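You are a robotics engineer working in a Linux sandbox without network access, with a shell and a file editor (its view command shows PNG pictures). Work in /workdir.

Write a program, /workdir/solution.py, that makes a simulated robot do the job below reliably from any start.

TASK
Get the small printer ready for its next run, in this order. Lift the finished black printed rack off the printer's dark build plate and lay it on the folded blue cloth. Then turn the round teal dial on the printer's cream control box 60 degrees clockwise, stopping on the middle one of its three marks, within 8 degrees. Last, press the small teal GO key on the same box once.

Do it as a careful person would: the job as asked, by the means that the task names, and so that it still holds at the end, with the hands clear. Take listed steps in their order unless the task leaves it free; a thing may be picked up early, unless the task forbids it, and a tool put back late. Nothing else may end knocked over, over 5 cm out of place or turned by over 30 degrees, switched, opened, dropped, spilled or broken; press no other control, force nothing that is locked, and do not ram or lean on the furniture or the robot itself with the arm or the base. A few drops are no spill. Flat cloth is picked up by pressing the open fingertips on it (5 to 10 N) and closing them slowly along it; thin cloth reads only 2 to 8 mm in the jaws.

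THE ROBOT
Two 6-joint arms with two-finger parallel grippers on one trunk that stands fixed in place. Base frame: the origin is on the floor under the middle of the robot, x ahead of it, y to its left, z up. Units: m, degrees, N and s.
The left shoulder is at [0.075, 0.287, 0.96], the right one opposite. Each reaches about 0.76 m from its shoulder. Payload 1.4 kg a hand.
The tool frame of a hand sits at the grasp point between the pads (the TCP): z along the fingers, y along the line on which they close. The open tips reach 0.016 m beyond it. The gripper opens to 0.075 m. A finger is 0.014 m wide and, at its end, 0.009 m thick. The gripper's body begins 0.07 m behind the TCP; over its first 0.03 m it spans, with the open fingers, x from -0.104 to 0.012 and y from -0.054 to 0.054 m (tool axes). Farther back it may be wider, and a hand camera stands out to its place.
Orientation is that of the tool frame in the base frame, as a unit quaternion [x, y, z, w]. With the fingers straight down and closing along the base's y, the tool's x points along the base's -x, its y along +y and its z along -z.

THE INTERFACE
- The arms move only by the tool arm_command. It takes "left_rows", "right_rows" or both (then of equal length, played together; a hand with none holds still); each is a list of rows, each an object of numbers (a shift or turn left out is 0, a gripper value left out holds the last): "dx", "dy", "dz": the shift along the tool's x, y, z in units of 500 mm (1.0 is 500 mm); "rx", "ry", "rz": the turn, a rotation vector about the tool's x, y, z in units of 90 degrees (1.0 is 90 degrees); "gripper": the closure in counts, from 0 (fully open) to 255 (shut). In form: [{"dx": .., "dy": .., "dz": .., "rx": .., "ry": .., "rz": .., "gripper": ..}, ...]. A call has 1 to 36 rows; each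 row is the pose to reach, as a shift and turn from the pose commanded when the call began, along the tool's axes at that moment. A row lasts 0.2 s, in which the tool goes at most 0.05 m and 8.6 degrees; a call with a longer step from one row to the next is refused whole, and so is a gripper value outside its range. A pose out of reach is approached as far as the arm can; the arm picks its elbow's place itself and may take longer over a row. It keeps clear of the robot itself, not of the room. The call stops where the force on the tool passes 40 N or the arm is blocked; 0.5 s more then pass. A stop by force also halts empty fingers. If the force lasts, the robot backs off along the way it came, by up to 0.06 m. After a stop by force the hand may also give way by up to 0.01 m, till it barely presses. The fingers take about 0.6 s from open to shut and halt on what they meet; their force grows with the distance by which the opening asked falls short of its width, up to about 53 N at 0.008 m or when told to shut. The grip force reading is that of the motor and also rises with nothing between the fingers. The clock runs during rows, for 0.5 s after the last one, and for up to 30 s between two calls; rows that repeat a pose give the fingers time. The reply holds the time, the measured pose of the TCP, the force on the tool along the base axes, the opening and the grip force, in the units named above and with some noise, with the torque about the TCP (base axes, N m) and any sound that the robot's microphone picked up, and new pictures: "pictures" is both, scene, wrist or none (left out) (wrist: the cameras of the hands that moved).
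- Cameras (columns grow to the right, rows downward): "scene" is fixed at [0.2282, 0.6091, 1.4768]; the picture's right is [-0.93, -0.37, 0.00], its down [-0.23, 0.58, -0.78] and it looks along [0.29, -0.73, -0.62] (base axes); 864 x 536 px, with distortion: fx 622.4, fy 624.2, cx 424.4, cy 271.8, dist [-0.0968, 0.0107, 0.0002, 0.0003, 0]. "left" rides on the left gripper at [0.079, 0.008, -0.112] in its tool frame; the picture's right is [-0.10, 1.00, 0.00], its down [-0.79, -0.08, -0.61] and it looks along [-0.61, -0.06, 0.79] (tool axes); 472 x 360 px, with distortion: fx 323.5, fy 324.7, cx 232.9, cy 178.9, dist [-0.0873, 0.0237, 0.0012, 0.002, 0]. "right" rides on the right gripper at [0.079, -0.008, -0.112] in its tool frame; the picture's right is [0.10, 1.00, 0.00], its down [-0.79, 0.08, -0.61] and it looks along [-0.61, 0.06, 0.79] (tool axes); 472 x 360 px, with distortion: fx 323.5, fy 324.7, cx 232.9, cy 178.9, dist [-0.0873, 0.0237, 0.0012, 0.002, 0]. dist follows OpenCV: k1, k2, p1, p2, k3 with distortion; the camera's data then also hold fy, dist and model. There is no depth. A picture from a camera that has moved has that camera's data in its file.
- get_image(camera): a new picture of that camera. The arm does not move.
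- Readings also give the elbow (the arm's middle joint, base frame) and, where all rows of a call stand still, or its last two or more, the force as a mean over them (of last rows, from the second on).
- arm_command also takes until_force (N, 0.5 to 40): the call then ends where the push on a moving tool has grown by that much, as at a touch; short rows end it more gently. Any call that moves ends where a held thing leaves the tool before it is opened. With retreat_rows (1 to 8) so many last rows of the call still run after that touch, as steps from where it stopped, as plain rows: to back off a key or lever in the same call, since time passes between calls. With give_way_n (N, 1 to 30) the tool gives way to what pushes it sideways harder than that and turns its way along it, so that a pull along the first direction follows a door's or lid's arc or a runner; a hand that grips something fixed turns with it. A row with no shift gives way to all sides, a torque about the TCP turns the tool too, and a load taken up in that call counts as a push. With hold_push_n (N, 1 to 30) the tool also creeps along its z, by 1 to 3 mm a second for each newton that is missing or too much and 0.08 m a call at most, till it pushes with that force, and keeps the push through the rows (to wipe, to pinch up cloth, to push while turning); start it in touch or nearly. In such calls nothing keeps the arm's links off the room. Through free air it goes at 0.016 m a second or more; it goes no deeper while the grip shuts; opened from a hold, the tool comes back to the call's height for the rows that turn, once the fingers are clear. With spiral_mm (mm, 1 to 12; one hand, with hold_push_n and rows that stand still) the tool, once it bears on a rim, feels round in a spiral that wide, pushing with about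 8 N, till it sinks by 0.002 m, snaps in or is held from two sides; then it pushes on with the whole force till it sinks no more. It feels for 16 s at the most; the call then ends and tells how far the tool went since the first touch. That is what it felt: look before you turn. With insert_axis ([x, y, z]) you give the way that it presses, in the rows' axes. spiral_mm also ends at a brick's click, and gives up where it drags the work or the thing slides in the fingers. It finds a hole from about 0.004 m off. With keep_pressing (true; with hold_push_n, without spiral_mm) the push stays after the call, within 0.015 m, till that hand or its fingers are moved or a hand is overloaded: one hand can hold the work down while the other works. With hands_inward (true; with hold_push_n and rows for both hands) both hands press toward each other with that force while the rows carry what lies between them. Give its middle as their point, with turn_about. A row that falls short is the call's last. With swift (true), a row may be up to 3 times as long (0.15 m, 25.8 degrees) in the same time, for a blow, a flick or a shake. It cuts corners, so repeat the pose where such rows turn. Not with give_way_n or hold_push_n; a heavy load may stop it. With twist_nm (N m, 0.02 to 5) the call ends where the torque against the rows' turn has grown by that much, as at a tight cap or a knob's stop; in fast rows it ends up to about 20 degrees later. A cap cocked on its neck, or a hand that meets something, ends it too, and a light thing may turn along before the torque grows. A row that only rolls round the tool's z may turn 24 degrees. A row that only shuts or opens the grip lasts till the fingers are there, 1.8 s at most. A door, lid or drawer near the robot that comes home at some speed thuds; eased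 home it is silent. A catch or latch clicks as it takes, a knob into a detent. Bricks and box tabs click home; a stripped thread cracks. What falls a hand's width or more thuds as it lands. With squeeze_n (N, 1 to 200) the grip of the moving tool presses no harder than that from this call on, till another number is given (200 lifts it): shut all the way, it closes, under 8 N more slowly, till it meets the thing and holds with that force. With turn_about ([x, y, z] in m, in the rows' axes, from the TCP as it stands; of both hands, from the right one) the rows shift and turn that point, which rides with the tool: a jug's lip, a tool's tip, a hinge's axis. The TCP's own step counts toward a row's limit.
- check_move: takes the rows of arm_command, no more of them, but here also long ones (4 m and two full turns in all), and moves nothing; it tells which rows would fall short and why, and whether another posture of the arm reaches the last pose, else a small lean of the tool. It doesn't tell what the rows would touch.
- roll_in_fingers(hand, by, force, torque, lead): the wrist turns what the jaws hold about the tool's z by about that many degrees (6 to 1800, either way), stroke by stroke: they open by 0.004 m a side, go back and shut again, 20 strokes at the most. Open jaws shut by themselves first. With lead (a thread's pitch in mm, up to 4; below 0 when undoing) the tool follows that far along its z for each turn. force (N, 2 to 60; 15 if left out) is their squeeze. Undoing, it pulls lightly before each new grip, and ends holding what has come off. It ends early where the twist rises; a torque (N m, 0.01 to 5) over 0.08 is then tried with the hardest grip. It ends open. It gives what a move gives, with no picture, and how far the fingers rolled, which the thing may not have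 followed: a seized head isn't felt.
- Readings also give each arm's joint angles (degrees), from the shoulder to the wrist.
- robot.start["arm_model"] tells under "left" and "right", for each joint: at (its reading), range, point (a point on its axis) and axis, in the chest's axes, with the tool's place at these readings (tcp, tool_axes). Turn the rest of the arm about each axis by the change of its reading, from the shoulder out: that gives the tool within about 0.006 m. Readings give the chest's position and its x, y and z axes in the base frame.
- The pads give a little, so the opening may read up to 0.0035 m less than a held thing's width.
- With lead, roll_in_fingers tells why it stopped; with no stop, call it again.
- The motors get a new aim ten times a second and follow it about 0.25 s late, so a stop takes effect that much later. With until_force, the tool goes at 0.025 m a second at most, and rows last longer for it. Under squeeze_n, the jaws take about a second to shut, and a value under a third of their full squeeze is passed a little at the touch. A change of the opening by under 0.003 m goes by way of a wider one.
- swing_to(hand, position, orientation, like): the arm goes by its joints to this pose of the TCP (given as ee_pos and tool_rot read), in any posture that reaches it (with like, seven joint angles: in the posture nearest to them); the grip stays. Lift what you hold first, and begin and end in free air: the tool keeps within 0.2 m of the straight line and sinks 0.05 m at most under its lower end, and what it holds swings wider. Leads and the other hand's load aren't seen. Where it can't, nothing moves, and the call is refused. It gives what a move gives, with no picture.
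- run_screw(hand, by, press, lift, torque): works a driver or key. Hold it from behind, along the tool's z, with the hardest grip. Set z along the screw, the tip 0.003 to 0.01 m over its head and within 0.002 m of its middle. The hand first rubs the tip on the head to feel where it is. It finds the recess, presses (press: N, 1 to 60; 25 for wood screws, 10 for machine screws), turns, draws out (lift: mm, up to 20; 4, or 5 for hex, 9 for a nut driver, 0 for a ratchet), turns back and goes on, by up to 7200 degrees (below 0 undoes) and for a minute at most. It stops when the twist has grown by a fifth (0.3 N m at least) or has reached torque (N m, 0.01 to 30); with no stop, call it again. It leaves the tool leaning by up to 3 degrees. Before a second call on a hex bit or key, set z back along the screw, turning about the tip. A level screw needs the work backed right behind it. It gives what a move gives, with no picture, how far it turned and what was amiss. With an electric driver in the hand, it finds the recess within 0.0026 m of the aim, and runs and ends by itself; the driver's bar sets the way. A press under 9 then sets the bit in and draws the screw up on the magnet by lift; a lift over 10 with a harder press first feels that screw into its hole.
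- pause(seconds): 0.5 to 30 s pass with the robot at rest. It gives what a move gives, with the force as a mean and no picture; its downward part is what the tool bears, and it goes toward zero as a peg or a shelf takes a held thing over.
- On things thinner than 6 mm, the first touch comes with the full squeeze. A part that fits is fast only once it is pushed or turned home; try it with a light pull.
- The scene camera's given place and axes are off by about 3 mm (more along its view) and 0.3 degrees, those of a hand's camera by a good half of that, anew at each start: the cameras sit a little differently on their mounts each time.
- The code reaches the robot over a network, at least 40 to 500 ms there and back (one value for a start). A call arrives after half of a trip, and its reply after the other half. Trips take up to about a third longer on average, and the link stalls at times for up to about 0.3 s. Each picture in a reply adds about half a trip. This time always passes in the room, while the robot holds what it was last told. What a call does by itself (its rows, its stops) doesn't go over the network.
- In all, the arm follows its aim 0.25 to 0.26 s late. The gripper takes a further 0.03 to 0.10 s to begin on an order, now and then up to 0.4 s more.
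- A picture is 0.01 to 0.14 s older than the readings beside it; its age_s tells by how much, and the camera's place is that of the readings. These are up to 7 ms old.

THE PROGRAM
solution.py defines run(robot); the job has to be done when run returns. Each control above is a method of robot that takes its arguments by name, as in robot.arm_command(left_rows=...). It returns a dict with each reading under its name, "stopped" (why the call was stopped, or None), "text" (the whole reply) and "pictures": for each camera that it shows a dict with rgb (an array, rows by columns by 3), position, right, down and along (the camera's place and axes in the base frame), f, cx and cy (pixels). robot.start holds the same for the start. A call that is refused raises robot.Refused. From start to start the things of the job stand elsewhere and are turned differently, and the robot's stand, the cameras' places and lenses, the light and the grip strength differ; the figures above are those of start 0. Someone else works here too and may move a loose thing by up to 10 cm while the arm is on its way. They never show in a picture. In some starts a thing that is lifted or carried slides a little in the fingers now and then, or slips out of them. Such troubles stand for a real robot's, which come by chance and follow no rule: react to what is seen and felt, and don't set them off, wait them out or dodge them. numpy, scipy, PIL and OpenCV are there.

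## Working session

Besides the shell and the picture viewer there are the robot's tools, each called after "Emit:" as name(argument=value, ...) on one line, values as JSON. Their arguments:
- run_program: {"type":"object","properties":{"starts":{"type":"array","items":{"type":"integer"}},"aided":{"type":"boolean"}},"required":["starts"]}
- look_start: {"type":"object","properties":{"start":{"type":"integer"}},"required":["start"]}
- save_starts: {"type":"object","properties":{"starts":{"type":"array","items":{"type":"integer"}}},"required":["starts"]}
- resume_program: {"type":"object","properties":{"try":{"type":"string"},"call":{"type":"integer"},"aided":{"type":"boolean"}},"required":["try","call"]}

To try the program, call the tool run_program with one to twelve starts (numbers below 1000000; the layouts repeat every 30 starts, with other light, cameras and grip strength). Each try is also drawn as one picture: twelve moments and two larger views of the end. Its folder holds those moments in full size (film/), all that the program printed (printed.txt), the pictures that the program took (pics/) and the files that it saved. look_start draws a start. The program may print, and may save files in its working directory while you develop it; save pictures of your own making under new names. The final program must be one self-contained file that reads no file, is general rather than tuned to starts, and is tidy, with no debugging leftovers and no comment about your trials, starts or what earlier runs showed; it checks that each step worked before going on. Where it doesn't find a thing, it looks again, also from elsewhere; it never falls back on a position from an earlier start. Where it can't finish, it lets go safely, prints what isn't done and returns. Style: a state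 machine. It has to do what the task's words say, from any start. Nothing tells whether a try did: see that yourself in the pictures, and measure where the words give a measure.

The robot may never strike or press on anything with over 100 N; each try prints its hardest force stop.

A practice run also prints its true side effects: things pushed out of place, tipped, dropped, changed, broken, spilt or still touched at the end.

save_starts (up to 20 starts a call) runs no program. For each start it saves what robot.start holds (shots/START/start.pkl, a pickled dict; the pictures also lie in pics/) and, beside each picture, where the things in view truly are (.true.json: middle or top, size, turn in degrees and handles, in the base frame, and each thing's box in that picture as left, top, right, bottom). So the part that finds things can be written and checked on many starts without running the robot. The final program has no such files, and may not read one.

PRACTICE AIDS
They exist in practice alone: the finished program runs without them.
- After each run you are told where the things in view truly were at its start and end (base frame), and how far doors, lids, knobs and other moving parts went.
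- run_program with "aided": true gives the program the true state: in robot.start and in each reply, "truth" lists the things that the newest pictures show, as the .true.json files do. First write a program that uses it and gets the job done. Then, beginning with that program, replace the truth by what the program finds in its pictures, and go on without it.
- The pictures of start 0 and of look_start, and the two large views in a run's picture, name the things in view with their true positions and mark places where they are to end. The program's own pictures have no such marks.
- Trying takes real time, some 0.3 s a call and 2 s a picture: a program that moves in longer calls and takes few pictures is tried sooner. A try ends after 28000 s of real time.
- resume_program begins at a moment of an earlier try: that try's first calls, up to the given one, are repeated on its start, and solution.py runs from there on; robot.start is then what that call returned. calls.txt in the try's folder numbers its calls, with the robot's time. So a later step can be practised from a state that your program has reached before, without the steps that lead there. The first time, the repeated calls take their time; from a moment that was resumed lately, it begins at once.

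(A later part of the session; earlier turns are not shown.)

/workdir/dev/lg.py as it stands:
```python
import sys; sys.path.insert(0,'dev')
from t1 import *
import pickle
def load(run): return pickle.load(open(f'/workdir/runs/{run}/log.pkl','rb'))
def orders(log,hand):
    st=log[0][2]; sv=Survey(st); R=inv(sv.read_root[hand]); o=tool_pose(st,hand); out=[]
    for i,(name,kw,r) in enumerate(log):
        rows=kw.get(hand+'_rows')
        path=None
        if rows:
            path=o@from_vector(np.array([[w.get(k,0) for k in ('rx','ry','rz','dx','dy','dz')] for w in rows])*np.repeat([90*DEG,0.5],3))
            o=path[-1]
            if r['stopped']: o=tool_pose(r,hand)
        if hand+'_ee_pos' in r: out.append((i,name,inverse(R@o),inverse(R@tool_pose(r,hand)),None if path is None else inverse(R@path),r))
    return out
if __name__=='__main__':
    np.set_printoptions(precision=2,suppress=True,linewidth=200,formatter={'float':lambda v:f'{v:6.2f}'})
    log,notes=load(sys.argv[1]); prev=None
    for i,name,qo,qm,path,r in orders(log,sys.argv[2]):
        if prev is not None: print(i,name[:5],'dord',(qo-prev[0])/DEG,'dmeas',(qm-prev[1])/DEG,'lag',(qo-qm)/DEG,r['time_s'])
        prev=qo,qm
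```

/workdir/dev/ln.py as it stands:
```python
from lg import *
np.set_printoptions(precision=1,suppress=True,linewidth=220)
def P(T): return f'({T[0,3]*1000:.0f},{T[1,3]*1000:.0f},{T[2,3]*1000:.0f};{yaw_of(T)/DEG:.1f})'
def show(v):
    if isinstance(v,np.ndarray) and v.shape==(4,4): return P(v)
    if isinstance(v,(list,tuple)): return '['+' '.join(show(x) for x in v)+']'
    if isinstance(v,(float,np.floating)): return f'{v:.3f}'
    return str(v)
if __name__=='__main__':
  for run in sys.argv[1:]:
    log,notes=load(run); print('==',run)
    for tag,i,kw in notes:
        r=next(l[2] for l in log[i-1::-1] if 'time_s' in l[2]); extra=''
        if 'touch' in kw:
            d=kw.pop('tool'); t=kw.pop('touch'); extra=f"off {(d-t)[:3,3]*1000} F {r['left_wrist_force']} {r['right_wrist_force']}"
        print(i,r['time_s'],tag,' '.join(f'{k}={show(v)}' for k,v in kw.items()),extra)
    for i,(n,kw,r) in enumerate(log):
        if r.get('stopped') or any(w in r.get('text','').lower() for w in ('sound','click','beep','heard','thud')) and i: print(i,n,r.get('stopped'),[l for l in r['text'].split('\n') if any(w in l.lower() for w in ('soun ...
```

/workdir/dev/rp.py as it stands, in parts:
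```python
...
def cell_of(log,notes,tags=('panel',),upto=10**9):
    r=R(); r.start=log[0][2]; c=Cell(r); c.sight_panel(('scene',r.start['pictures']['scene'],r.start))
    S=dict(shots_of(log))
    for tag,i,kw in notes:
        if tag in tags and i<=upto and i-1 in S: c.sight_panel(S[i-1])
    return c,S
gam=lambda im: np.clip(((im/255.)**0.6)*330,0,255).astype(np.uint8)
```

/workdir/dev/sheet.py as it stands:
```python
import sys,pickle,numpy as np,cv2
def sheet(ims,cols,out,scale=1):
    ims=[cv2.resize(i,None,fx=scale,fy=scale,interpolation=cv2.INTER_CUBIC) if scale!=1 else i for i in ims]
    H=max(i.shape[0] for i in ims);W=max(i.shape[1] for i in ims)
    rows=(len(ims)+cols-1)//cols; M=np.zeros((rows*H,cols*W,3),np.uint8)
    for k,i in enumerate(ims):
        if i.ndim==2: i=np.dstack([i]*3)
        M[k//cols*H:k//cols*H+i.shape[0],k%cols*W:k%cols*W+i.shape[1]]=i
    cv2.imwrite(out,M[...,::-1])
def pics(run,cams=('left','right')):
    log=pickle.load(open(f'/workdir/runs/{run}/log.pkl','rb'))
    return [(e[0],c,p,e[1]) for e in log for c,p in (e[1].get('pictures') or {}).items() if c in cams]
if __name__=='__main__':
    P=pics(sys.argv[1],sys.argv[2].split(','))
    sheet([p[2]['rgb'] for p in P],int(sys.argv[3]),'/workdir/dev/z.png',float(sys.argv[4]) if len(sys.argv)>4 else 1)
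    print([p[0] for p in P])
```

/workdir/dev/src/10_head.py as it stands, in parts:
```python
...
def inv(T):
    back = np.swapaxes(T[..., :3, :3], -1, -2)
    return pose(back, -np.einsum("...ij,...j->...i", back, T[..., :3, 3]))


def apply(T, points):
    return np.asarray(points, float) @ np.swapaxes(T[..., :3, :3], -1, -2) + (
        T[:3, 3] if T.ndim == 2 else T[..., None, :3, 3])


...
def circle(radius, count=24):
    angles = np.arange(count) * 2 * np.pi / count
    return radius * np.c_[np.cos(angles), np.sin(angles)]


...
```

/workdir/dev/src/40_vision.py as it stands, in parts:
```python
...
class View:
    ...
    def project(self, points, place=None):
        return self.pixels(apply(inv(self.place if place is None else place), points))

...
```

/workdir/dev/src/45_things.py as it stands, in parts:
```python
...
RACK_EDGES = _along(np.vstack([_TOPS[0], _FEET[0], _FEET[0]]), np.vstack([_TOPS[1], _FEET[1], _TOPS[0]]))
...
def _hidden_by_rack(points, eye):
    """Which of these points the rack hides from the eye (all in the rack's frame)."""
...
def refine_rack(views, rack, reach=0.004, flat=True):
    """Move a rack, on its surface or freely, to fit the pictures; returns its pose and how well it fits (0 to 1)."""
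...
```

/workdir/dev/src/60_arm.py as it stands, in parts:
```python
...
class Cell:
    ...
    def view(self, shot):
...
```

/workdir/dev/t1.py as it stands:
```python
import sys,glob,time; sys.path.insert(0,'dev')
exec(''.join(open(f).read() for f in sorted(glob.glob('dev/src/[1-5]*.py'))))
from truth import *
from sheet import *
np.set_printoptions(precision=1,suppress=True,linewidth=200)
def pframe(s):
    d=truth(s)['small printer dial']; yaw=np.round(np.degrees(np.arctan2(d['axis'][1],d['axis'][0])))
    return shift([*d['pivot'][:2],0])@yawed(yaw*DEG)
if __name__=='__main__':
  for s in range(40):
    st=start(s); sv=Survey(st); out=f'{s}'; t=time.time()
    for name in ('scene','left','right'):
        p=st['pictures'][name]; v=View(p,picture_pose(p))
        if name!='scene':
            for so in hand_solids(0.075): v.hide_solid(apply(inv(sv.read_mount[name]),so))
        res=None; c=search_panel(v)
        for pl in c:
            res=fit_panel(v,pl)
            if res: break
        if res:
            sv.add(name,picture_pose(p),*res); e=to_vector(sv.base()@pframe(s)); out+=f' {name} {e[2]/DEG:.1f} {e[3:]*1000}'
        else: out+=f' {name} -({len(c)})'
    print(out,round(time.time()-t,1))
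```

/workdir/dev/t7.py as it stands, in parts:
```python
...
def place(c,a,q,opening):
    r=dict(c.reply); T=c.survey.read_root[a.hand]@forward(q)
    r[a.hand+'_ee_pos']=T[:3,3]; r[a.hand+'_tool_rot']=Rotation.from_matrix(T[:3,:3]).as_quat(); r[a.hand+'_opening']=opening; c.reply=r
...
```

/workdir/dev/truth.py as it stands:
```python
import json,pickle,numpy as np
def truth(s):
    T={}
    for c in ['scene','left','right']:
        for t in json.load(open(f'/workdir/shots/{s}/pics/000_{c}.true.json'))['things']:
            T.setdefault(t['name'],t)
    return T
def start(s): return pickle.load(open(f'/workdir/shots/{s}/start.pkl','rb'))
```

```bash
cd /workdir && cat dev/src/80_job*
```

```text
# ---------------------------------------------------------------- the job

class Job:
    """The state machine: each state does one step, checks it and returns the state that follows."""
    STEPS = ("lay the rack on the cloth", "turn the dial to its middle mark", "press GO")
    MOST_VISITS = 10            # of any one state
    PANEL_SIGHTINGS = 4         # with a hand's camera, before that hand touches anything
    ON_CLOTH = 0.035            # how far the rack may end from the middle of the cloth

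    def __init__(self, robot):
        self.cell = Cell(robot)
        self.arm = self.cell.arms["right"]      # the arm at work; the other one is parked
        self.steps_done = 0
        self.rack_hint = np.array([0.06, -0.21, PLATE_Z])   # where to look for the rack first
        self.doubted = None                     # a pose of the rack that a check has called into question
        self.taken_at = None                    # the tool's pose when it took the rack
        self.before_go = None                   # clicks heard and the display's text before the first stroke on GO

    def run(self):
        state, visits = self.find_printer, Counter()
        while state:
            visits[state] += 1
            if visits[state] > self.MOST_VISITS:
                state = self.give_up
            try:
                state = state()
            except (Trouble, self.cell.robot.Refused) as trouble:
                print(f"{state.__name__}: {trouble}")
                note('trouble', text=str(trouble))
                state = None if state == self.give_up else self.recover
        undone = self.STEPS[self.steps_done:]
        print("Not done: " + "; ".join(undone) if undone else "The printer is ready.")

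    def next_step(self):
        if not self.cell.survey.sightings:
            return self.find_printer
        return (self.find_things, self.turn_dial, self.press_go, self.clear_away)[self.steps_done]

    # Looking.

    def look_at(self, target, earlier, near, far, **options):
        """A hand picture of the target from a place unlike the earlier ones, to which it is added."""
        q = self.cell.viewpoints(self.arm, target, near, far, **options)
        if not len(q):
            q = self.cell.viewpoints(self.arm, target, near, far + 0.15, lowest=25 * DEG)
        if not len(q):
            raise Trouble("there is no place to look from")
        novelty = np.min([np.linalg.norm(q - other, axis=1) for other in earlier], 0) if earlier else 0
        earlier.append(q[np.argmax(novelty - 0.5 * np.linalg.norm(q - self.arm.joints(), axis=1))])
        self.arm.travel(earlier[-1])
        return self.cell.shoot(self.arm.hand)[0]

    def panel_views(self, most):
        """Views of the control panel from ever new places."""
        earlier = []
        for _ in range(most):
            view = self.cell.sight_panel(self.look_at(apply(PANEL, (0.025, -0.012, 0)), earlier, 0.20, 0.28))
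            note('panel', ok=view is not None)
            if view:
                yield view

    def read_panel(self, read, most):
        """What a function reads off the first view of the panel in which it can, or None."""
        return next((value for value in map(read, self.panel_views(most)) if value is not None), None)

    def locate_cloth(self):
        cell, earlier = self.cell, []
        shots = cell.shoot("scene")
        for y in (0.23, 0.23, 0.33, 0.13, None):
            evidence = cloth_evidence([cell.view(shot) for shot in shots])
            cloth = search_cloth(evidence)
            match = cloth_match(evidence, cloth)
            note('cloth', cloth=cloth, match=match)
            if match > (0.72 if len(shots) < 3 else 0.35):
                cell.cloth = cloth
                return
            if y is not None:
                shots.append(self.look_at(cloth[:3, 3] if match > 0.15 else np.array([0, y, DESK_Z]), earlier, 0.28, 0.38))
        raise Trouble("the cloth is not to be seen")

    def likeliest_rack(self, views, guesses=()):
        """The rack's pose by these pictures, and how well it fits them."""
        fits = [refine_rack(views, rack) for rack in [*guesses, *search_rack(views, shift(PLATE_Z * Z), PLATE)]]
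        if max(fit for _, fit in fits) < 0.55:
            surfaces = [(shift(DESK_Z * Z), (DESK_EDGE_X, 0.16, -0.1, 0.5)), (PANEL, (-0.05, 0.1, -0.08, 0.06)),
                        (self.cell.cloth, (-0.08, 0.08, -0.08, 0.08))]
            fits += [refine_rack(views, rack) for surface in surfaces for rack in search_rack(views, *surface)]
        note('racks', fits=sorted(fits, key=lambda fit: -fit[1])[:2])
        return max(fits, key=lambda fit: fit[1])

    def locate_rack(self):
        """Look from several places until the pictures agree on the rack."""
        cell, earlier = self.cell, []
        views = [cell.view(shot) for shot in cell.shoot("scene")]
        rack, fit = self.likeliest_rack(views)
        for _ in range(6):
            before, target = rack, rack[:3, 3] if fit > 0.5 else self.rack_hint
            views = views[-2:] + [cell.view(self.look_at(target, earlier, 0.22, 0.32))]
            rack, fit = self.likeliest_rack(views, [before])
            if fit > 0.5 and len(earlier) > 1 and apart(rack, before) < 0.008:
                cell.rack, self.rack_hint = rack, rack[:3, 3]
                return
        raise Trouble("the rack is not to be seen")

    def rack_has_moved(self):
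        rack = self.cell.rack
        if self.doubted is not None and apart(rack, self.doubted) < 0.01:
            return False
        scene, close_up = (self.cell.view(shot) for shot in self.cell.shoot("scene", self.arm.hand))
        here, (best, there) = refine_rack([scene], rack)[1], self.likeliest_rack([scene], [rack])
        note('hover', rack=rack, here=here, best=best, there=there, own=refine_rack([close_up], rack)[1])
        if apart(best, rack) > 0.015 and there > max(here + 0.1, 0.5):
            return True
        return here < 0.3 and refine_rack([close_up], rack)[1] < 0.45

    def cloth_has_moved(self):
        """Whether the cloth lies elsewhere than thought; if so, its pose is set right."""
        cell = self.cell
        evidence = cloth_evidence([cell.view(shot) for shot in cell.shoot("scene", self.arm.hand)])
        best = search_cloth(evidence)
        here, there = cloth_match(evidence, cell.cloth), cloth_match(evidence, best)
        note('overcloth', here=here, best=best, there=there, opening=self.arm.opening())
        if there < here + 0.08:
            return False
        cell.cloth = best
        return True

    def rack_is_on_cloth(self):
        place = apply(inv(self.cell.cloth), self.cell.rack[:3, 3])
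        return np.hypot(*place[:2]) < self.ON_CLOTH and abs(place[2]) < 0.03

    # Choosing the arm.

    def park(self, arm):
        """Fold an arm up beside the robot."""
        side = 1 if arm.hand == "left" else -1
        q = np.array([[side * azimuth, -15, 95, 70, 0, 0] for azimuth in (45, 30, 60, 15, 75)]) * DEG
        goal = q[np.minimum(arm.clearance(q), 0.06).argmax()]
        if abs(goal - arm.joints()).max() > 10 * DEG:
            arm.travel(goal)

    def work_with(self, arm):
        """Park the other arm and calibrate this one on the panel."""
        self.park(self.cell.partner(arm))
        self.arm = arm
        views = self.panel_views(3 * self.PANEL_SIGHTINGS)
        while self.cell.survey.count(arm.hand) < self.PANEL_SIGHTINGS:
            if next(views, None) is None:
                raise Trouble(f"the {arm.hand} camera does not make out the control panel")

    def ablest(self, plan):
        """The arm for which a plan scores best; the one at work keeps the job unless the other is much better."""
        scores = {arm: plan(arm)[0] for arm in self.cell.arms.values()}
        if max(scores.values()) <= 0:
            raise Trouble("it is out of reach of both arms")
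        return max(scores, key=lambda arm: scores[arm] + 0.5 * (arm is self.arm and scores[arm] > 0))

    def planned(self, plan):
        """Put the ablest arm to work and return its touch."""
        while self.ablest(plan) is not self.arm:
            self.work_with(self.cell.partner(self.arm))
        return plan(self.arm)[1]

    # Touching.

    def hover(self, touch):
        target = above(touch, HOVER)
        if self.arm.load is None:
            self.arm.travel(self.arm.solve(target)[0])
        else:
            self.arm.carry(target)
        self.arm.settle(target)

    def line_up(self, touch, height=0.03):
        """From the hover down to just above the thing."""
        self.arm.glide(above(touch, height), pace=0.3)
        self.arm.settle(above(touch, height))

    def rise(self, height=HOVER):
        self.arm.trim = np.zeros(6)
        self.arm.glide(above(self.arm.tool(), height), pace=0.3)

    def holding_rack(self):
        return self.arm.load is not None and 0.05 < self.arm.opening() < 0.071

    def set_down(self, touch):
        """From the hover: lower the rack until it bears, and let it go."""
        arm = self.arm
        self.line_up(touch)
        height = arm.land(above(touch, -0.003))
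        note('down', height=height, opening=arm.opening())
        if not self.holding_rack():
            raise Trouble("the rack has slipped out")
        arm.grip(FULL_OPENING)
        self.cell.rack, arm.load = touch @ arm.load, None
        self.rack_hint = self.cell.rack[:3, 3]
        self.rise()

    def put_back(self):
        self.hover(self.taken_at)
        self.set_down(self.taken_at)

    def let_go(self):
        """Open the hand and lift it clear."""
        arm = self.arm
        if arm.load is not None:
            self.rack_hint, arm.load = (arm.tool() @ arm.load)[:3, 3] * (1, 1, 0) + PANEL[:3, 3], None
        if arm.opening() > 0.01:
            arm.grip(min(arm.opening() + 0.02, FULL_OPENING))
        if arm.clearance(arm.joints()) < 0.025:
            self.rise()
        arm.grip(FULL_OPENING)

    def stroke_key(self, touch):
        """Bear on the key in small steps until it clicks: a quick or a hard stroke makes it bounce."""
        cell, arm = self.cell, self.arm
        clicks = cell.clicks
        arm.grip(0)
        self.hover(touch)
        self.line_up(touch)
        self.line_up(touch, 0.008)
        while cell.clicks == clicks and arm.bearing() < 0.03 and arm.miss(touch)[5] < 0.008:
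            arm.send(above(arm.order, np.array([-0.003, -0.006])))
        note('press', bearing=arm.bearing(), tool=arm.tool(), touch=touch)
        self.rise()
        arm.grip(FULL_OPENING)

    # The states.

    def find_printer(self):
        cell = self.cell
        if cell.sight_panel(cell.shoot("scene")[0]):
            return self.find_things
        for arm in cell.arms.values():
            self.park(cell.partner(arm))
            self.arm, earlier = arm, []
            for y in (0, 0.12, -0.12, 0.25, -0.25):
                shot = self.look_at(np.array([0.53, y, 0.8]), earlier, 0.3, 0.42, room=0.02)
                if cell.sight_panel(shot) or cell.sight_panel(cell.shoot("scene")[0]):
                    return self.find_things
        raise Trouble("the control panel is not to be seen")

    def find_things(self):
        cell = self.cell
        self.work_with(self.arm)
        self.locate_cloth()
        self.locate_rack()
        if self.rack_is_on_cloth():
            return self.check_rack
        arm = self.ablest(lambda arm: plan_pick(arm, cell.rack, cell.cloth))
        if arm is not self.arm:
            self.work_with(arm)
            return self.find_things
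        return self.pick_rack

    def pick_rack(self):
        cell, arm = self.cell, self.arm
        touch = cell.rack @ plan_pick(arm, cell.rack, cell.cloth)[1]
        arm.grip(FULL_OPENING)
        self.hover(touch)
        self.line_up(touch)
        if self.rack_has_moved():
            self.doubted = cell.rack
            raise Trouble("the rack is no longer where it was")
        height = arm.land(above(touch, 0.002))
        note('down', height=height)
        if height > 0.009:
            raise Trouble("the fingers did not get down beside the rack")
        arm.grip(0)
        note('shut', opening=arm.opening(), tool=arm.tool(), touch=touch, grip=inv(cell.rack) @ touch)
        self.taken_at = arm.tool()
        arm.load, cell.rack = inv(straightened(inv(cell.rack) @ self.taken_at)), None
        if not self.holding_rack():
            raise Trouble("the fingers did not close on the rack")
        self.rise()
        return self.lay_rack

    def lay_rack(self):
        arm = self.arm
        if not self.holding_rack():
            raise Trouble("the rack has slipped out")
        scores, racks = plan_laying(arm, inv(arm.load)[None], self.cell.cloth)
        if scores[0] <= 0:
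            self.put_back()
            raise Trouble("the cloth is out of reach with this grip")
        touch = racks[0] @ inv(arm.load)
        self.hover(touch)
        if self.cloth_has_moved():
            return self.lay_rack
        self.set_down(touch)
        return self.check_rack

    def check_rack(self):
        cell = self.cell
        views = [cell.view(self.look_at(cell.rack[:3, 3], [], 0.25, 0.35)), cell.view(cell.shoot("scene")[0])]
        cell.cloth = search_cloth(cloth_evidence(views))
        options = [cell.rack, *search_rack(views, cell.cloth, (-0.05, 0.05, -0.05, 0.05))]
        rack, fit = max((refine_rack(views, rack) for rack in options), key=lambda fit: fit[1])
        note('laid', fit=fit, rack=rack, cloth=cell.cloth)
        if fit > 0.5:
            cell.rack = rack
        if fit <= 0.5 or not self.rack_is_on_cloth():
            raise Trouble("the rack does not lie on the middle of the cloth")
        self.steps_done = 1
        return self.turn_dial

    def turn_dial(self):
        angle = self.read_panel(pointer_angle, 6)
        note('pointer', angle=angle)
        if angle is None:
            raise Trouble("the dial's pointer is not to be seen")
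        stroke = DIAL_MIDDLE_MARK - angle
        if abs(stroke) < 3 * DEG:
            self.steps_done = 2
            return self.press_go
        touch, arm = self.planned(lambda arm: plan_dial(arm, stroke)), self.arm
        arm.grip(DIAL_OPENING)
        self.hover(touch)
        self.line_up(touch)
        height = arm.land(touch)
        note('down', height=height)
        if height > 0.007:
            raise Trouble("the fingers did not get down beside the dial")
        arm.grip(0)
        note('shut', opening=arm.opening(), tool=arm.tool(), touch=touch)
        if abs(arm.opening() - 2 * DIAL_RADIUS) > 0.006:
            raise Trouble("the fingers did not close on the dial")
        arm.follow(on_dial(touch, np.linspace(0, stroke, 40)), pace=0.5)
        arm.relax()
        arm.grip(2 * DIAL_RADIUS + 0.01)
        self.rise()
        arm.grip(FULL_OPENING)
        return self.turn_dial

    def press_go(self):
        """Stroke the key unless its click or a new text on the display shows that it has been pressed."""
        cell = self.cell
        touch = self.planned(plan_key)
        if self.before_go is None:
            self.before_go = cell.clicks, self.read_panel(display_text, 3)
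        else:
            clicks, text = self.before_go
            now = self.read_panel(display_text, 3)
            changed = text is not None and now is not None and text @ now < 0.65
            note('display', same=None if text is None or now is None else text @ now, clicks=cell.clicks - clicks)
            if changed or cell.clicks > clicks:
                self.steps_done = 3
                return self.clear_away
        self.stroke_key(touch)
        return self.press_go

    def clear_away(self):
        self.park(self.arm)

    def recover(self):
        """Get the hand free and take up the open step again."""
        self.cell.wait()
        if self.holding_rack():
            self.rise(0.03)
            return self.lay_rack
        self.let_go()
        return self.next_step()

    def give_up(self):
        if self.holding_rack():
            self.put_back()
        self.let_go()
        self.park(self.arm)


def run(robot):
    Job(robot).run()
```

```bash
cd /workdir/dev && ls ../runs | tail -30; python ln.py 028_start55 028_start58 2>&1 | cut -c1-230
```

```text
020_start16
020_start17
020_start19
020_start24
020_start28
020_start39
021_start40
021_start41
021_start42
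021_start43
021_start44
021_start48
021_start50
021_start51
022_start44
023_start44
024_start44
025_start44
026_start44
027_start44
028_start44
028_start45
028_start49
028_start52
028_start53
028_start55
028_start56
028_start57
028_start58
028_start59
== 028_start55
7 9.0 panel ok=True 
10 15.5 panel ok=True 
13 19.2 panel ok=True 
16 23.5 panel ok=True 
Traceback (most recent call last):
  File "/workdir/dev/ln.py", line 16, in <module>
    print(i,r['time_s'],tag,' '.join(f'{k}={show(v)}' for k,v in kw.items()),extra)
                            ~~~~~~~~^^^^^^^^^^^^^^^^^^^^^^^^^^^^^^^^^^^^^^^^
  File "/workdir/dev/ln.py", line 16, in <genexpr>
    print(i,r['time_s'],tag,' '.join(f'{k}={show(v)}' for k,v in kw.items()),extra)
                                            ~~~~^^^
  File "/workdir/dev/ln.py", line 5, in show
    if isinstance(v,np.ndarray) and v.shape==(4,4): return P(v)
                                                           ~^^^
  File "/workdir/dev/ln.py", line 3, in P
    def P(T): return f'({T[0,3]*1000:.0f},{T[1,3]*1000:.0f},{T[2,3]*1000:.0f};{yaw_of(T)/DEG:.1f})'
                                                                               ^^^^^^
NameError: name 'yaw_of' is not defined
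```

```bash
cd /workdir/dev && python ln.py 028_start44 028_start45 028_start49 028_start52 028_start53 028_start56 028_start57 028_start59 2>&1 | grep -E "==|click|display|trouble|thud" | cut -c1-200; ls ../runs/028_start58 ../runs/028_start58/film
```

```text
== 028_start44
    if isinstance(v,np.ndarray) and v.shape==(4,4): return P(v)
../runs/028_start58:
calls.txt
film
film.png
log.pkl
pics
printed.txt
solution.py

../runs/028_start58/film:
00_0s.png
01_14s.png
02_30s.png
03_69s.png
04_87s.png
05_101s.png
06_119s.png
07_157s.png
08_176s.png
09_195s.png
10_244s.png
11_277s.png
```

```bash
cd /workdir/dev && cat lg.py; cat rp.py | head -60; cat t9.py; cat mkres.py; cat xs3.py
```

```text
import sys; sys.path.insert(0,'dev')
from t1 import *
import pickle
def load(run): return pickle.load(open(f'/workdir/runs/{run}/log.pkl','rb'))
def orders(log,hand):
    st=log[0][2]; sv=Survey(st); R=inv(sv.read_root[hand]); o=tool_pose(st,hand); out=[]
    for i,(name,kw,r) in enumerate(log):
        rows=kw.get(hand+'_rows')
        path=None
        if rows:
            path=o@from_vector(np.array([[w.get(k,0) for k in ('rx','ry','rz','dx','dy','dz')] for w in rows])*np.repeat([90*DEG,0.5],3))
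            o=path[-1]
            if r['stopped']: o=tool_pose(r,hand)
        if hand+'_ee_pos' in r: out.append((i,name,inverse(R@o),inverse(R@tool_pose(r,hand)),None if path is None else inverse(R@path),r))
    return out
if __name__=='__main__':
    np.set_printoptions(precision=2,suppress=True,linewidth=200,formatter={'float':lambda v:f'{v:6.2f}'})
    log,notes=load(sys.argv[1]); prev=None
    for i,name,qo,qm,path,r in orders(log,sys.argv[2]):
        if prev is not None: print(i,name[:5],'dord',(qo-prev[0])/DEG,'dmeas',(qm-prev[1])/DEG,'lag',(qo-qm)/DEG,r['time_s'])
        prev=qo,qm
"""replay helpers: rebuild the cell from a log"""
from ln import *
exec(''.join(open(f).read() for f in sorted(glob.glob('dev/src/[6-7]*.py'))),globals())
class R: pass
def shots_of(log):
    out=[]; last=log[0][2]
    for i,(n,kw,r) in enumerate(log):
        if 'time_s' in r and 'left_ee_pos' in r: last=r
        if n=='get_image': out.append((i,(kw['camera'],r['pictures'][kw['camera']],last)))
    return out
def cell_of(log,notes,tags=('panel',),upto=10**9):
    r=R(); r.start=log[0][2]; c=Cell(r); c.sight_panel(('scene',r.start['pictures']['scene'],r.start))
    S=dict(shots_of(log))
    for tag,i,kw in notes:
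        if tag in tags and i<=upto and i-1 in S: c.sight_panel(S[i-1])
    return c,S
gam=lambda im: np.clip(((im/255.)**0.6)*330,0,255).astype(np.uint8)
from rp import *
import t1
def views_of(run,base='021_start44',upto=46):
    l0,n0=load(base); c,_=cell_of(l0,n0,upto=upto); log,notes=load(run)
    tr=[t for n,kw,r in log for t in (r.get('truth') or []) if 'rack' in t['name']][-1]
    s=int(base.split('start')[1])%30
    return [c.view(sh) for i,sh in shots_of(log)],apply(inv(pframe(s)),tr['centre']),tr
def desc(r): 
    m=apply(r,(0,0,0.01)); return f'({m[0]*1000:.0f},{m[1]*1000:.0f},{m[2]*1000:.0f}) yaw {yaw_of(r)/DEG:.0f} tilt {np.degrees(np.arccos(r[2,2])):.0f}'
def draw(v,r):
    im=gam(v.rgb).copy()
    sh=~t1._hidden_by_rack(RACK_EDGES[0],apply(inv(r),v.place[:3,3]))
    for p in v.project(apply(r,RACK_EDGES[0][sh])): cv2.circle(im,tuple(np.int32(p)),1,(255,0,255),-1)
    return im
if __name__=='__main__':
  out=[]
  for run in sys.argv[2:]:
    V,c,tr=views_of(run); V=[V[int(k)] for k in sys.argv[1]]; print(run,'true',c*1000,'yaw',tr['yaw']-45,'tilt',tr['tilt'])
    t=time.time(); C=search_leaning_rack(V); t1_=time.time()-t
    F=[refine_rack(V,r,0.006,False) for r in C]
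    for r,(f,s) in zip(C,F): print('  ',desc(r),'->',desc(f),'%.2f'%s)
    print('  time',t1_,time.time()-t)
    b=max(F,key=lambda f:f[1])[0]; out+=[draw(v,b) for v in V[:3]]
  sheet(out,3,'dev/z.png')
"""python dev/mkres.py RUN CALL tail.py : solution.py that resumes RUN at CALL with its calibration, runs experiment(job)"""
from rp import *
import base64
run,call,tail=sys.argv[1],int(sys.argv[2]),sys.argv[3]
log,notes=load(run); c,S=cell_of(log,notes,('panel','pointer'),upto=call+1)
st=dict(survey=c.survey.__dict__,order={},cloth=None,rack=None)
for hand in HANDS:
    o=tool_pose(log[0][2],hand)
    for name,kw,r in log[1:call+1]:
        rows=kw.get(hand+'_rows')
        if rows:
            o=o@from_vector(np.array([rows[-1].get(k,0) for k in ('rx','ry','rz','dx','dy','dz')])*np.repeat([90*DEG,0.5],3))
            if r['stopped']: o=tool_pose(r,hand)
    st['order'][hand]=o
for tag,i,kw in notes:
    if i<=call+1:
        if tag=='cloth': st['cloth']=kw['cloth']
        if tag in('hover','laid'): st['rack']=kw['rack']
        if tag=='racks': st['rack']=kw['fits'][0][0]
src=''.join(open(f).read() for f in sorted(glob.glob('dev/src/*.py')))
src+=f'''
import pickle,base64
STATE=pickle.loads(base64.b64decode({base64.b64encode(pickle.dumps(st))!r}))
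def _sv(self,start): self.__dict__.update(STATE['survey'])
Survey.__init__=_sv
def run(robot):
    job=Job(robot)
    for h,a in job.cell.arms.items(): a.order=STATE['order'][h]
    job.cell.cloth,job.cell.rack=STATE['cloth'],STATE['rack']
    np.set_printoptions(precision=1,suppress=True,linewidth=200)
    experiment(job)
'''+open(tail).read()+open('dev/rec.py').read()
open('solution.py','w').write(src)

SQ=200; DROP=0.04; YAW=None
def experiment(job):
    cell,arm=job.cell,job.arm
    arm.grip(0,squeeze_n=SQ)
    job.taken_at=arm.tool()
    arm.load, cell.rack = inv(straightened(inv(cell.rack) @ job.taken_at)), None
    job.rise()
    scores, racks = plan_laying(arm, inv(arm.load)[None], cell.cloth)
    touch = racks[0] @ inv(arm.load)
    try:
        if DROP is None: job.hover(touch)
        else:
            way=arm.place_of(arm.level_route(above(touch,HOVER),0.012,True))
            if YAW is not None:
                R_=way@arm.load; w=np.clip(np.arange(len(way))/60,0,1)
                way=shift(R_[:,:3,3])@yawed(yaw_of(R_)*(1-w)+w*YAW*DEG)@inv(arm.load)
            arm.trim=np.zeros(6); arm.follow(way[(way@arm.load)[:,1,3]<DROP],0.5)
            print('rack at',(arm.tool()@arm.load)[:3,3]*1000)
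            arm.grip(FULL_OPENING); print(cell.reply.get('heard'))
    except Trouble as t:
        print(t, cell.reply.get('heard'), arm.tool()[:3,3]*1000)
    cell.wait(); print(cell.reply.get('heard'), arm.opening())
    job.let_go(); job.rise()
    earlier=[]
    for k in range(4):
        job.look_at(np.array([0.12,-0.03,0.81]),earlier,0.22,0.32)
        note('look')
    cell.shoot('scene')
```

```bash
cd /workdir && cat dev/t1.py; python dev/ln.py 028_start55 028_start58 2>&1 | cut -c1-230
```

```text
import sys,glob,time; sys.path.insert(0,'dev')
exec(''.join(open(f).read() for f in sorted(glob.glob('dev/src/[1-5]*.py'))))
from truth import *
from sheet import *
np.set_printoptions(precision=1,suppress=True,linewidth=200)
def pframe(s):
    d=truth(s)['small printer dial']; yaw=np.round(np.degrees(np.arctan2(d['axis'][1],d['axis'][0])))
    return shift([*d['pivot'][:2],0])@yawed(yaw*DEG)
if __name__=='__main__':
  for s in range(40):
    st=start(s); sv=Survey(st); out=f'{s}'; t=time.time()
    for name in ('scene','left','right'):
        p=st['pictures'][name]; v=View(p,picture_pose(p))
        if name!='scene':
            for so in hand_solids(0.075): v.hide_solid(apply(inv(sv.read_mount[name]),so))
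        res=None; c=search_panel(v)
        for pl in c:
            res=fit_panel(v,pl)
            if res: break
        if res:
            sv.add(name,picture_pose(p),*res); e=to_vector(sv.base()@pframe(s)); out+=f' {name} {e[2]/DEG:.1f} {e[3:]*1000}'
        else: out+=f' {name} -({len(c)})'
    print(out,round(time.time()-t,1))
== 028_start55
7 9.0 panel ok=True 
10 15.5 panel ok=True 
13 19.2 panel ok=True 
16 23.5 panel ok=True 
18 24.9 cloth cloth=(78,342,780;78.0) match=0.006 
21 28.7 cloth cloth=(-10,168,780;45.0) match=0.811 
23 30.2 racks fits=[[(5,-239,850;-81.5) 0.752] [(59,-123,850;-0.3) 0.326]] 
26 35.9 racks fits=[[(5,-239,850;-81.1) 0.813] [(5,-239,850;-81.3) 0.812]] 
30 46.6 racks fits=[[(5,-239,850;-81.4) 0.651] [(5,-239,850;-81.4) 0.650]] 
39 64.1 racks fits=[[(4,-239,850;-80.5) 0.687] [(4,-239,850;-80.4) 0.687]] 
39 64.1 hover rack=(5,-239,850;-81.4) here=0.687 best=(4,-239,850;-80.5) there=0.687 own=0.384 
42 70.6 down height=0.002 
43 71.8 shut opening=0.062 grip=(-56,-0,14;-180.0) off [ 2.  -3.5  5. ] F [1.0, 1.4, 0.4] [0.0, 0.0, 3.2]
44 74.6 trouble text=the right arm was stopped: stopped in row 8 (right hand): the held thing left the tool; the commanded pose is now the measured one 
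48 78.2 cloth cloth=(-6,158,780;45.0) match=0.582 
51 83.7 cloth cloth=(-10,162,780;45.0) match=0.912 
53 85.3 racks fits=[[(2,-237,850;-81.6) 0.710] [(-2,-202,850;-83.3) 0.420]] 
56 91.6 racks fits=[[(3,-241,850;-81.9) 0.667] [(3,-241,850;-81.8) 0.667]] 
60 102.2 racks fits=[[(4,-241,850;-81.4) 0.691] [(4,-240,850;-81.4) 0.691]] 
68 117.6 racks fits=[[(1,-237,850;-81.3) 0.656] [(1,-237,850;-81.3) 0.656]] 
68 117.6 hover rack=(4,-241,850;-81.4) here=0.656 best=(1,-237,850;-81.3) there=0.656 own=0.158 
71 123.8 down height=0.003 
72 125.0 shut opening=0.062 grip=(-48,-0,13;180.0) off [ 1.9 -2.3  4.6] F [0.5, -0.6, 0.6] [-3.6, -1.1, 3.7]
80 140.4 overcloth here=0.744 best=(-4,154,780;51.0) there=0.774 opening=0.062 
87 149.4 down height=0.006 opening=0.062 
94 158.4 laid fit=0.796 rack=(-1,162,780;0.0) cloth=(-6,156,780;45.0) 
97 163.6 panel ok=True 
97 163.6 pointer angle=1.047 
105 177.3 down height=0.002 
106 178.5 shut opening=0.032 off [ 0.9 -1.1  1.1] F [-0.2, -0.3, -0.4] [2.1, 1.4, 4.8]
114 191.2 panel ok=True 
114 191.2 pointer angle=0.024 
117 194.3 panel ok=True 
126 210.3 press bearing=0.014 off [ 1.5 -0.1 -0.1] F [0.1, 0.4, -0.1] [-3.8, -2.0, 3.2]
131 216.8 panel ok=True 
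131 216.8 display same=0.272 clicks=1 
43 arm_command stopped in row 8 (right hand): the held thing left the tool; the commanded pose is now the measured one []
106 arm_command None ['heard: click']
125 arm_command None ['heard: click']
== 028_start58
7 10.0 panel ok=True 
11 18.6 panel ok=True 
14 22.7 panel ok=True 
17 26.5 panel ok=True 
19 28.1 cloth cloth=(-12,170,780;72.0) match=0.786 
21 29.8 racks fits=[[(145,-101,760;90.0) 0.491] [(-15,-267,850;90.3) 0.379]] 
24 39.5 racks fits=[[(106,-309,850;3.5) 0.443] [(73,-311,850;4.1) 0.429]] 
28 56.3 racks fits=[[(106,-308,850;3.4) 0.490] [(106,-308,850;3.5) 0.489]] 
31 69.8 racks fits=[[(107,-310,850;2.7) 0.568] [(106,-310,850;2.9) 0.565]] 
40 86.5 racks fits=[[(145,-101,760;90.1) 0.477] [(163,-148,850;89.9) 0.430]] 
40 86.5 hover rack=(107,-310,850;2.7) here=0.327 best=(145,-101,760;90.1) there=0.477 own=0.600 
44 97.4 down height=0.002 
45 99.2 shut opening=0.062 grip=(-56,-0,13;-180.0) off [ 7.7 -0.2  3.2] F [0.7, -0.2, 0.2] [0.5, -0.6, 3.9]
47 106.4 trouble text=the right arm was stopped: stopped in row 12 (right hand): the held thing left the tool; the commanded pose is now the measured one 
51 110.2 cloth cloth=(-12,168,780;72.0) match=0.808 
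53 111.9 racks fits=[[(97,-210,850;4.6) 0.674] [(163,-223,850;90.5) 0.562]] 
56 118.6 racks fits=[[(97,-216,850;4.4) 0.513] [(96,-215,850;4.5) 0.512]] 
60 133.4 racks fits=[[(96,-215,850;4.8) 0.501] [(96,-215,850;5.0) 0.501]] 
68 157.9 racks fits=[[(97,-210,850;5.4) 0.590] [(163,-189,850;90.5) 0.518]] 
68 157.9 hover rack=(96,-215,850;4.8) here=0.590 best=(97,-210,850;5.4) there=0.590 own=0.744 
70 162.9 down height=0.001 
71 164.2 shut opening=0.062 grip=(-56,-0,13;-180.0) off [0.5 0.6 2.7] F [0.0, 0.0, 0.0] [0.2, -0.2, 2.7]
78 178.1 overcloth here=0.498 best=(-12,170,780;69.0) there=0.496 opening=0.062 
83 185.4 down height=0.012 opening=0.062 
90 195.3 laid fit=0.653 rack=(-11,173,780;27.1) cloth=(-12,170,780;69.0) 
93 200.9 panel ok=True 
93 200.9 pointer angle=1.053 
110 223.0 down height=0.001 
111 224.2 shut opening=0.033 off [3.4 2.9 0.6] F [-0.3, -0.7, 0.6] [-3.3, -1.5, 3.7]
119 238.1 panel ok=True 
119 238.1 pointer angle=0.010 
122 241.7 panel ok=True 
139 264.1 press bearing=0.018 off [ 0.5 -0.1 -2.3] F [0.0, -0.4, 0.0] [-4.2, -3.0, 3.6]
144 271.6 panel ok=True 
144 271.6 display same=0.301 clicks=1 
46 arm_command stopped in row 12 (right hand): the held thing left the tool; the commanded pose is now the measured one []
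111 arm_command None ['heard: click']
138 arm_command None ['heard: click']
```

```bash
cd /workdir && python dev/ln.py 028_start44 028_start45 028_start49 028_start52 028_start53 028_start56 028_start57 028_start59 2>&1 | grep -E "==|click|display|trouble|thud" | cut -c1-200
```

```text
== 028_start44
104 177.8 display same=0.308 clicks=1 
77 arm_command None ['heard: click']
94 arm_command None ['heard: click']
== 028_start45
105 163.2 display same=0.267 clicks=1 
81 arm_command None ['heard: click']
99 arm_command None ['heard: click']
== 028_start49
99 181.2 display same=0.260 clicks=1 
72 arm_command None ['heard: click']
93 arm_command None ['heard: click']
== 028_start52
100 187.0 display same=0.280 clicks=1 
71 arm_command None ['heard: click']
94 arm_command None ['heard: click']
== 028_start53
92 188.1 display same=0.299 clicks=1 
69 arm_command None ['heard: click']
86 arm_command None ['heard: click']
== 028_start56
113 185.5 display same=0.294 clicks=1 
75 arm_command None ['heard: click']
103 arm_command None ['heard: click']
== 028_start57
111 176.9 display same=0.269 clicks=1 
79 arm_command None ['heard: click']
101 arm_command None ['heard: click']
== 028_start59
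109 182.9 display same=0.289 clicks=1 
82 arm_command None ['heard: click']
103 arm_command None ['heard: click']
```

View /workdir/runs/028_start58/film.png

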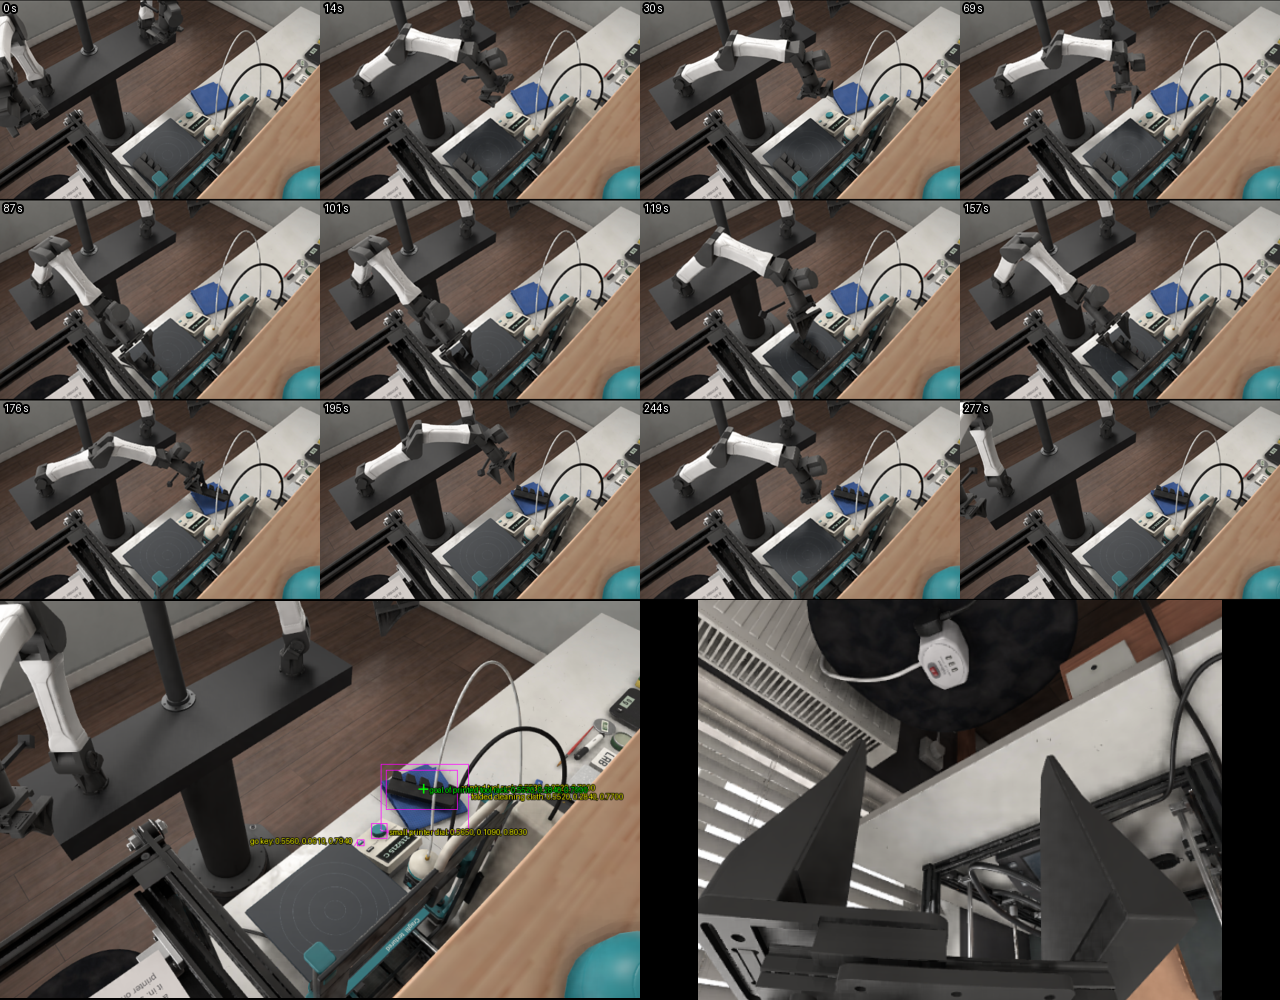

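```bash
cd /workdir && cat > dev/o4.py <<'EOF'
from rp import *
import t1
def draw(v,r):
    im=gam(v.rgb).copy()
    sh=~t1._hidden_by_rack(RACK_EDGES[0],apply(inv(r),v.place[:3,3]))
    for p in v.project(apply(r,RACK_EDGES[0][sh])): cv2.circle(im,tuple(np.int32(p)),0,(255,0,255),-1)
    return im
if __name__=='__main__':
    run=sys.argv[1]; log,notes=load(run); c,S=cell_of(log,notes,upto=20); out=[]
    for tag,i,kw in notes:
        if tag=='racks' and i-1 in S and S[i-1][0]!='scene' and len(out)<6:
            v=c.view(S[i-1]); r=kw['fits'][0][0]; r2,f=refine_rack([v],r); print(i,P(r),'%.2f'%kw['fits'][0][1],'alone',P(r2),'%.2f'%f,'eye',v.place[:3,3]*1000)
            out.append(draw(v,r))
    sheet(out,3,'dev/z.png')
EOF
python dev/o4.py 028_start58
```

```text
24 (106,-309,850;3.5) 0.44 alone (106,-310,850;4.0) 0.54 eye [ -87.9  -85.4 1061.2]
28 (106,-308,850;3.4) 0.49 alone (108,-307,850;4.9) 0.27 eye [-118.4 -350.6 1057.9]
31 (107,-310,850;2.7) 0.57 alone (108,-312,850;4.0) 0.69 eye [ -93.5 -111.6 1086.9]
40 (145,-101,760;90.1) 0.48 alone (141,-101,760;94.0) 0.06 eye [ -81.9 -326.2  863.8]
56 (97,-216,850;4.4) 0.51 alone (96,-218,850;4.8) 0.68 eye [ -61.2 -285.9 1017.8]
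60 (96,-215,850;4.8) 0.50 alone (97,-211,850;4.6) 0.78 eye [-107.3 -276.  1041.3]
```

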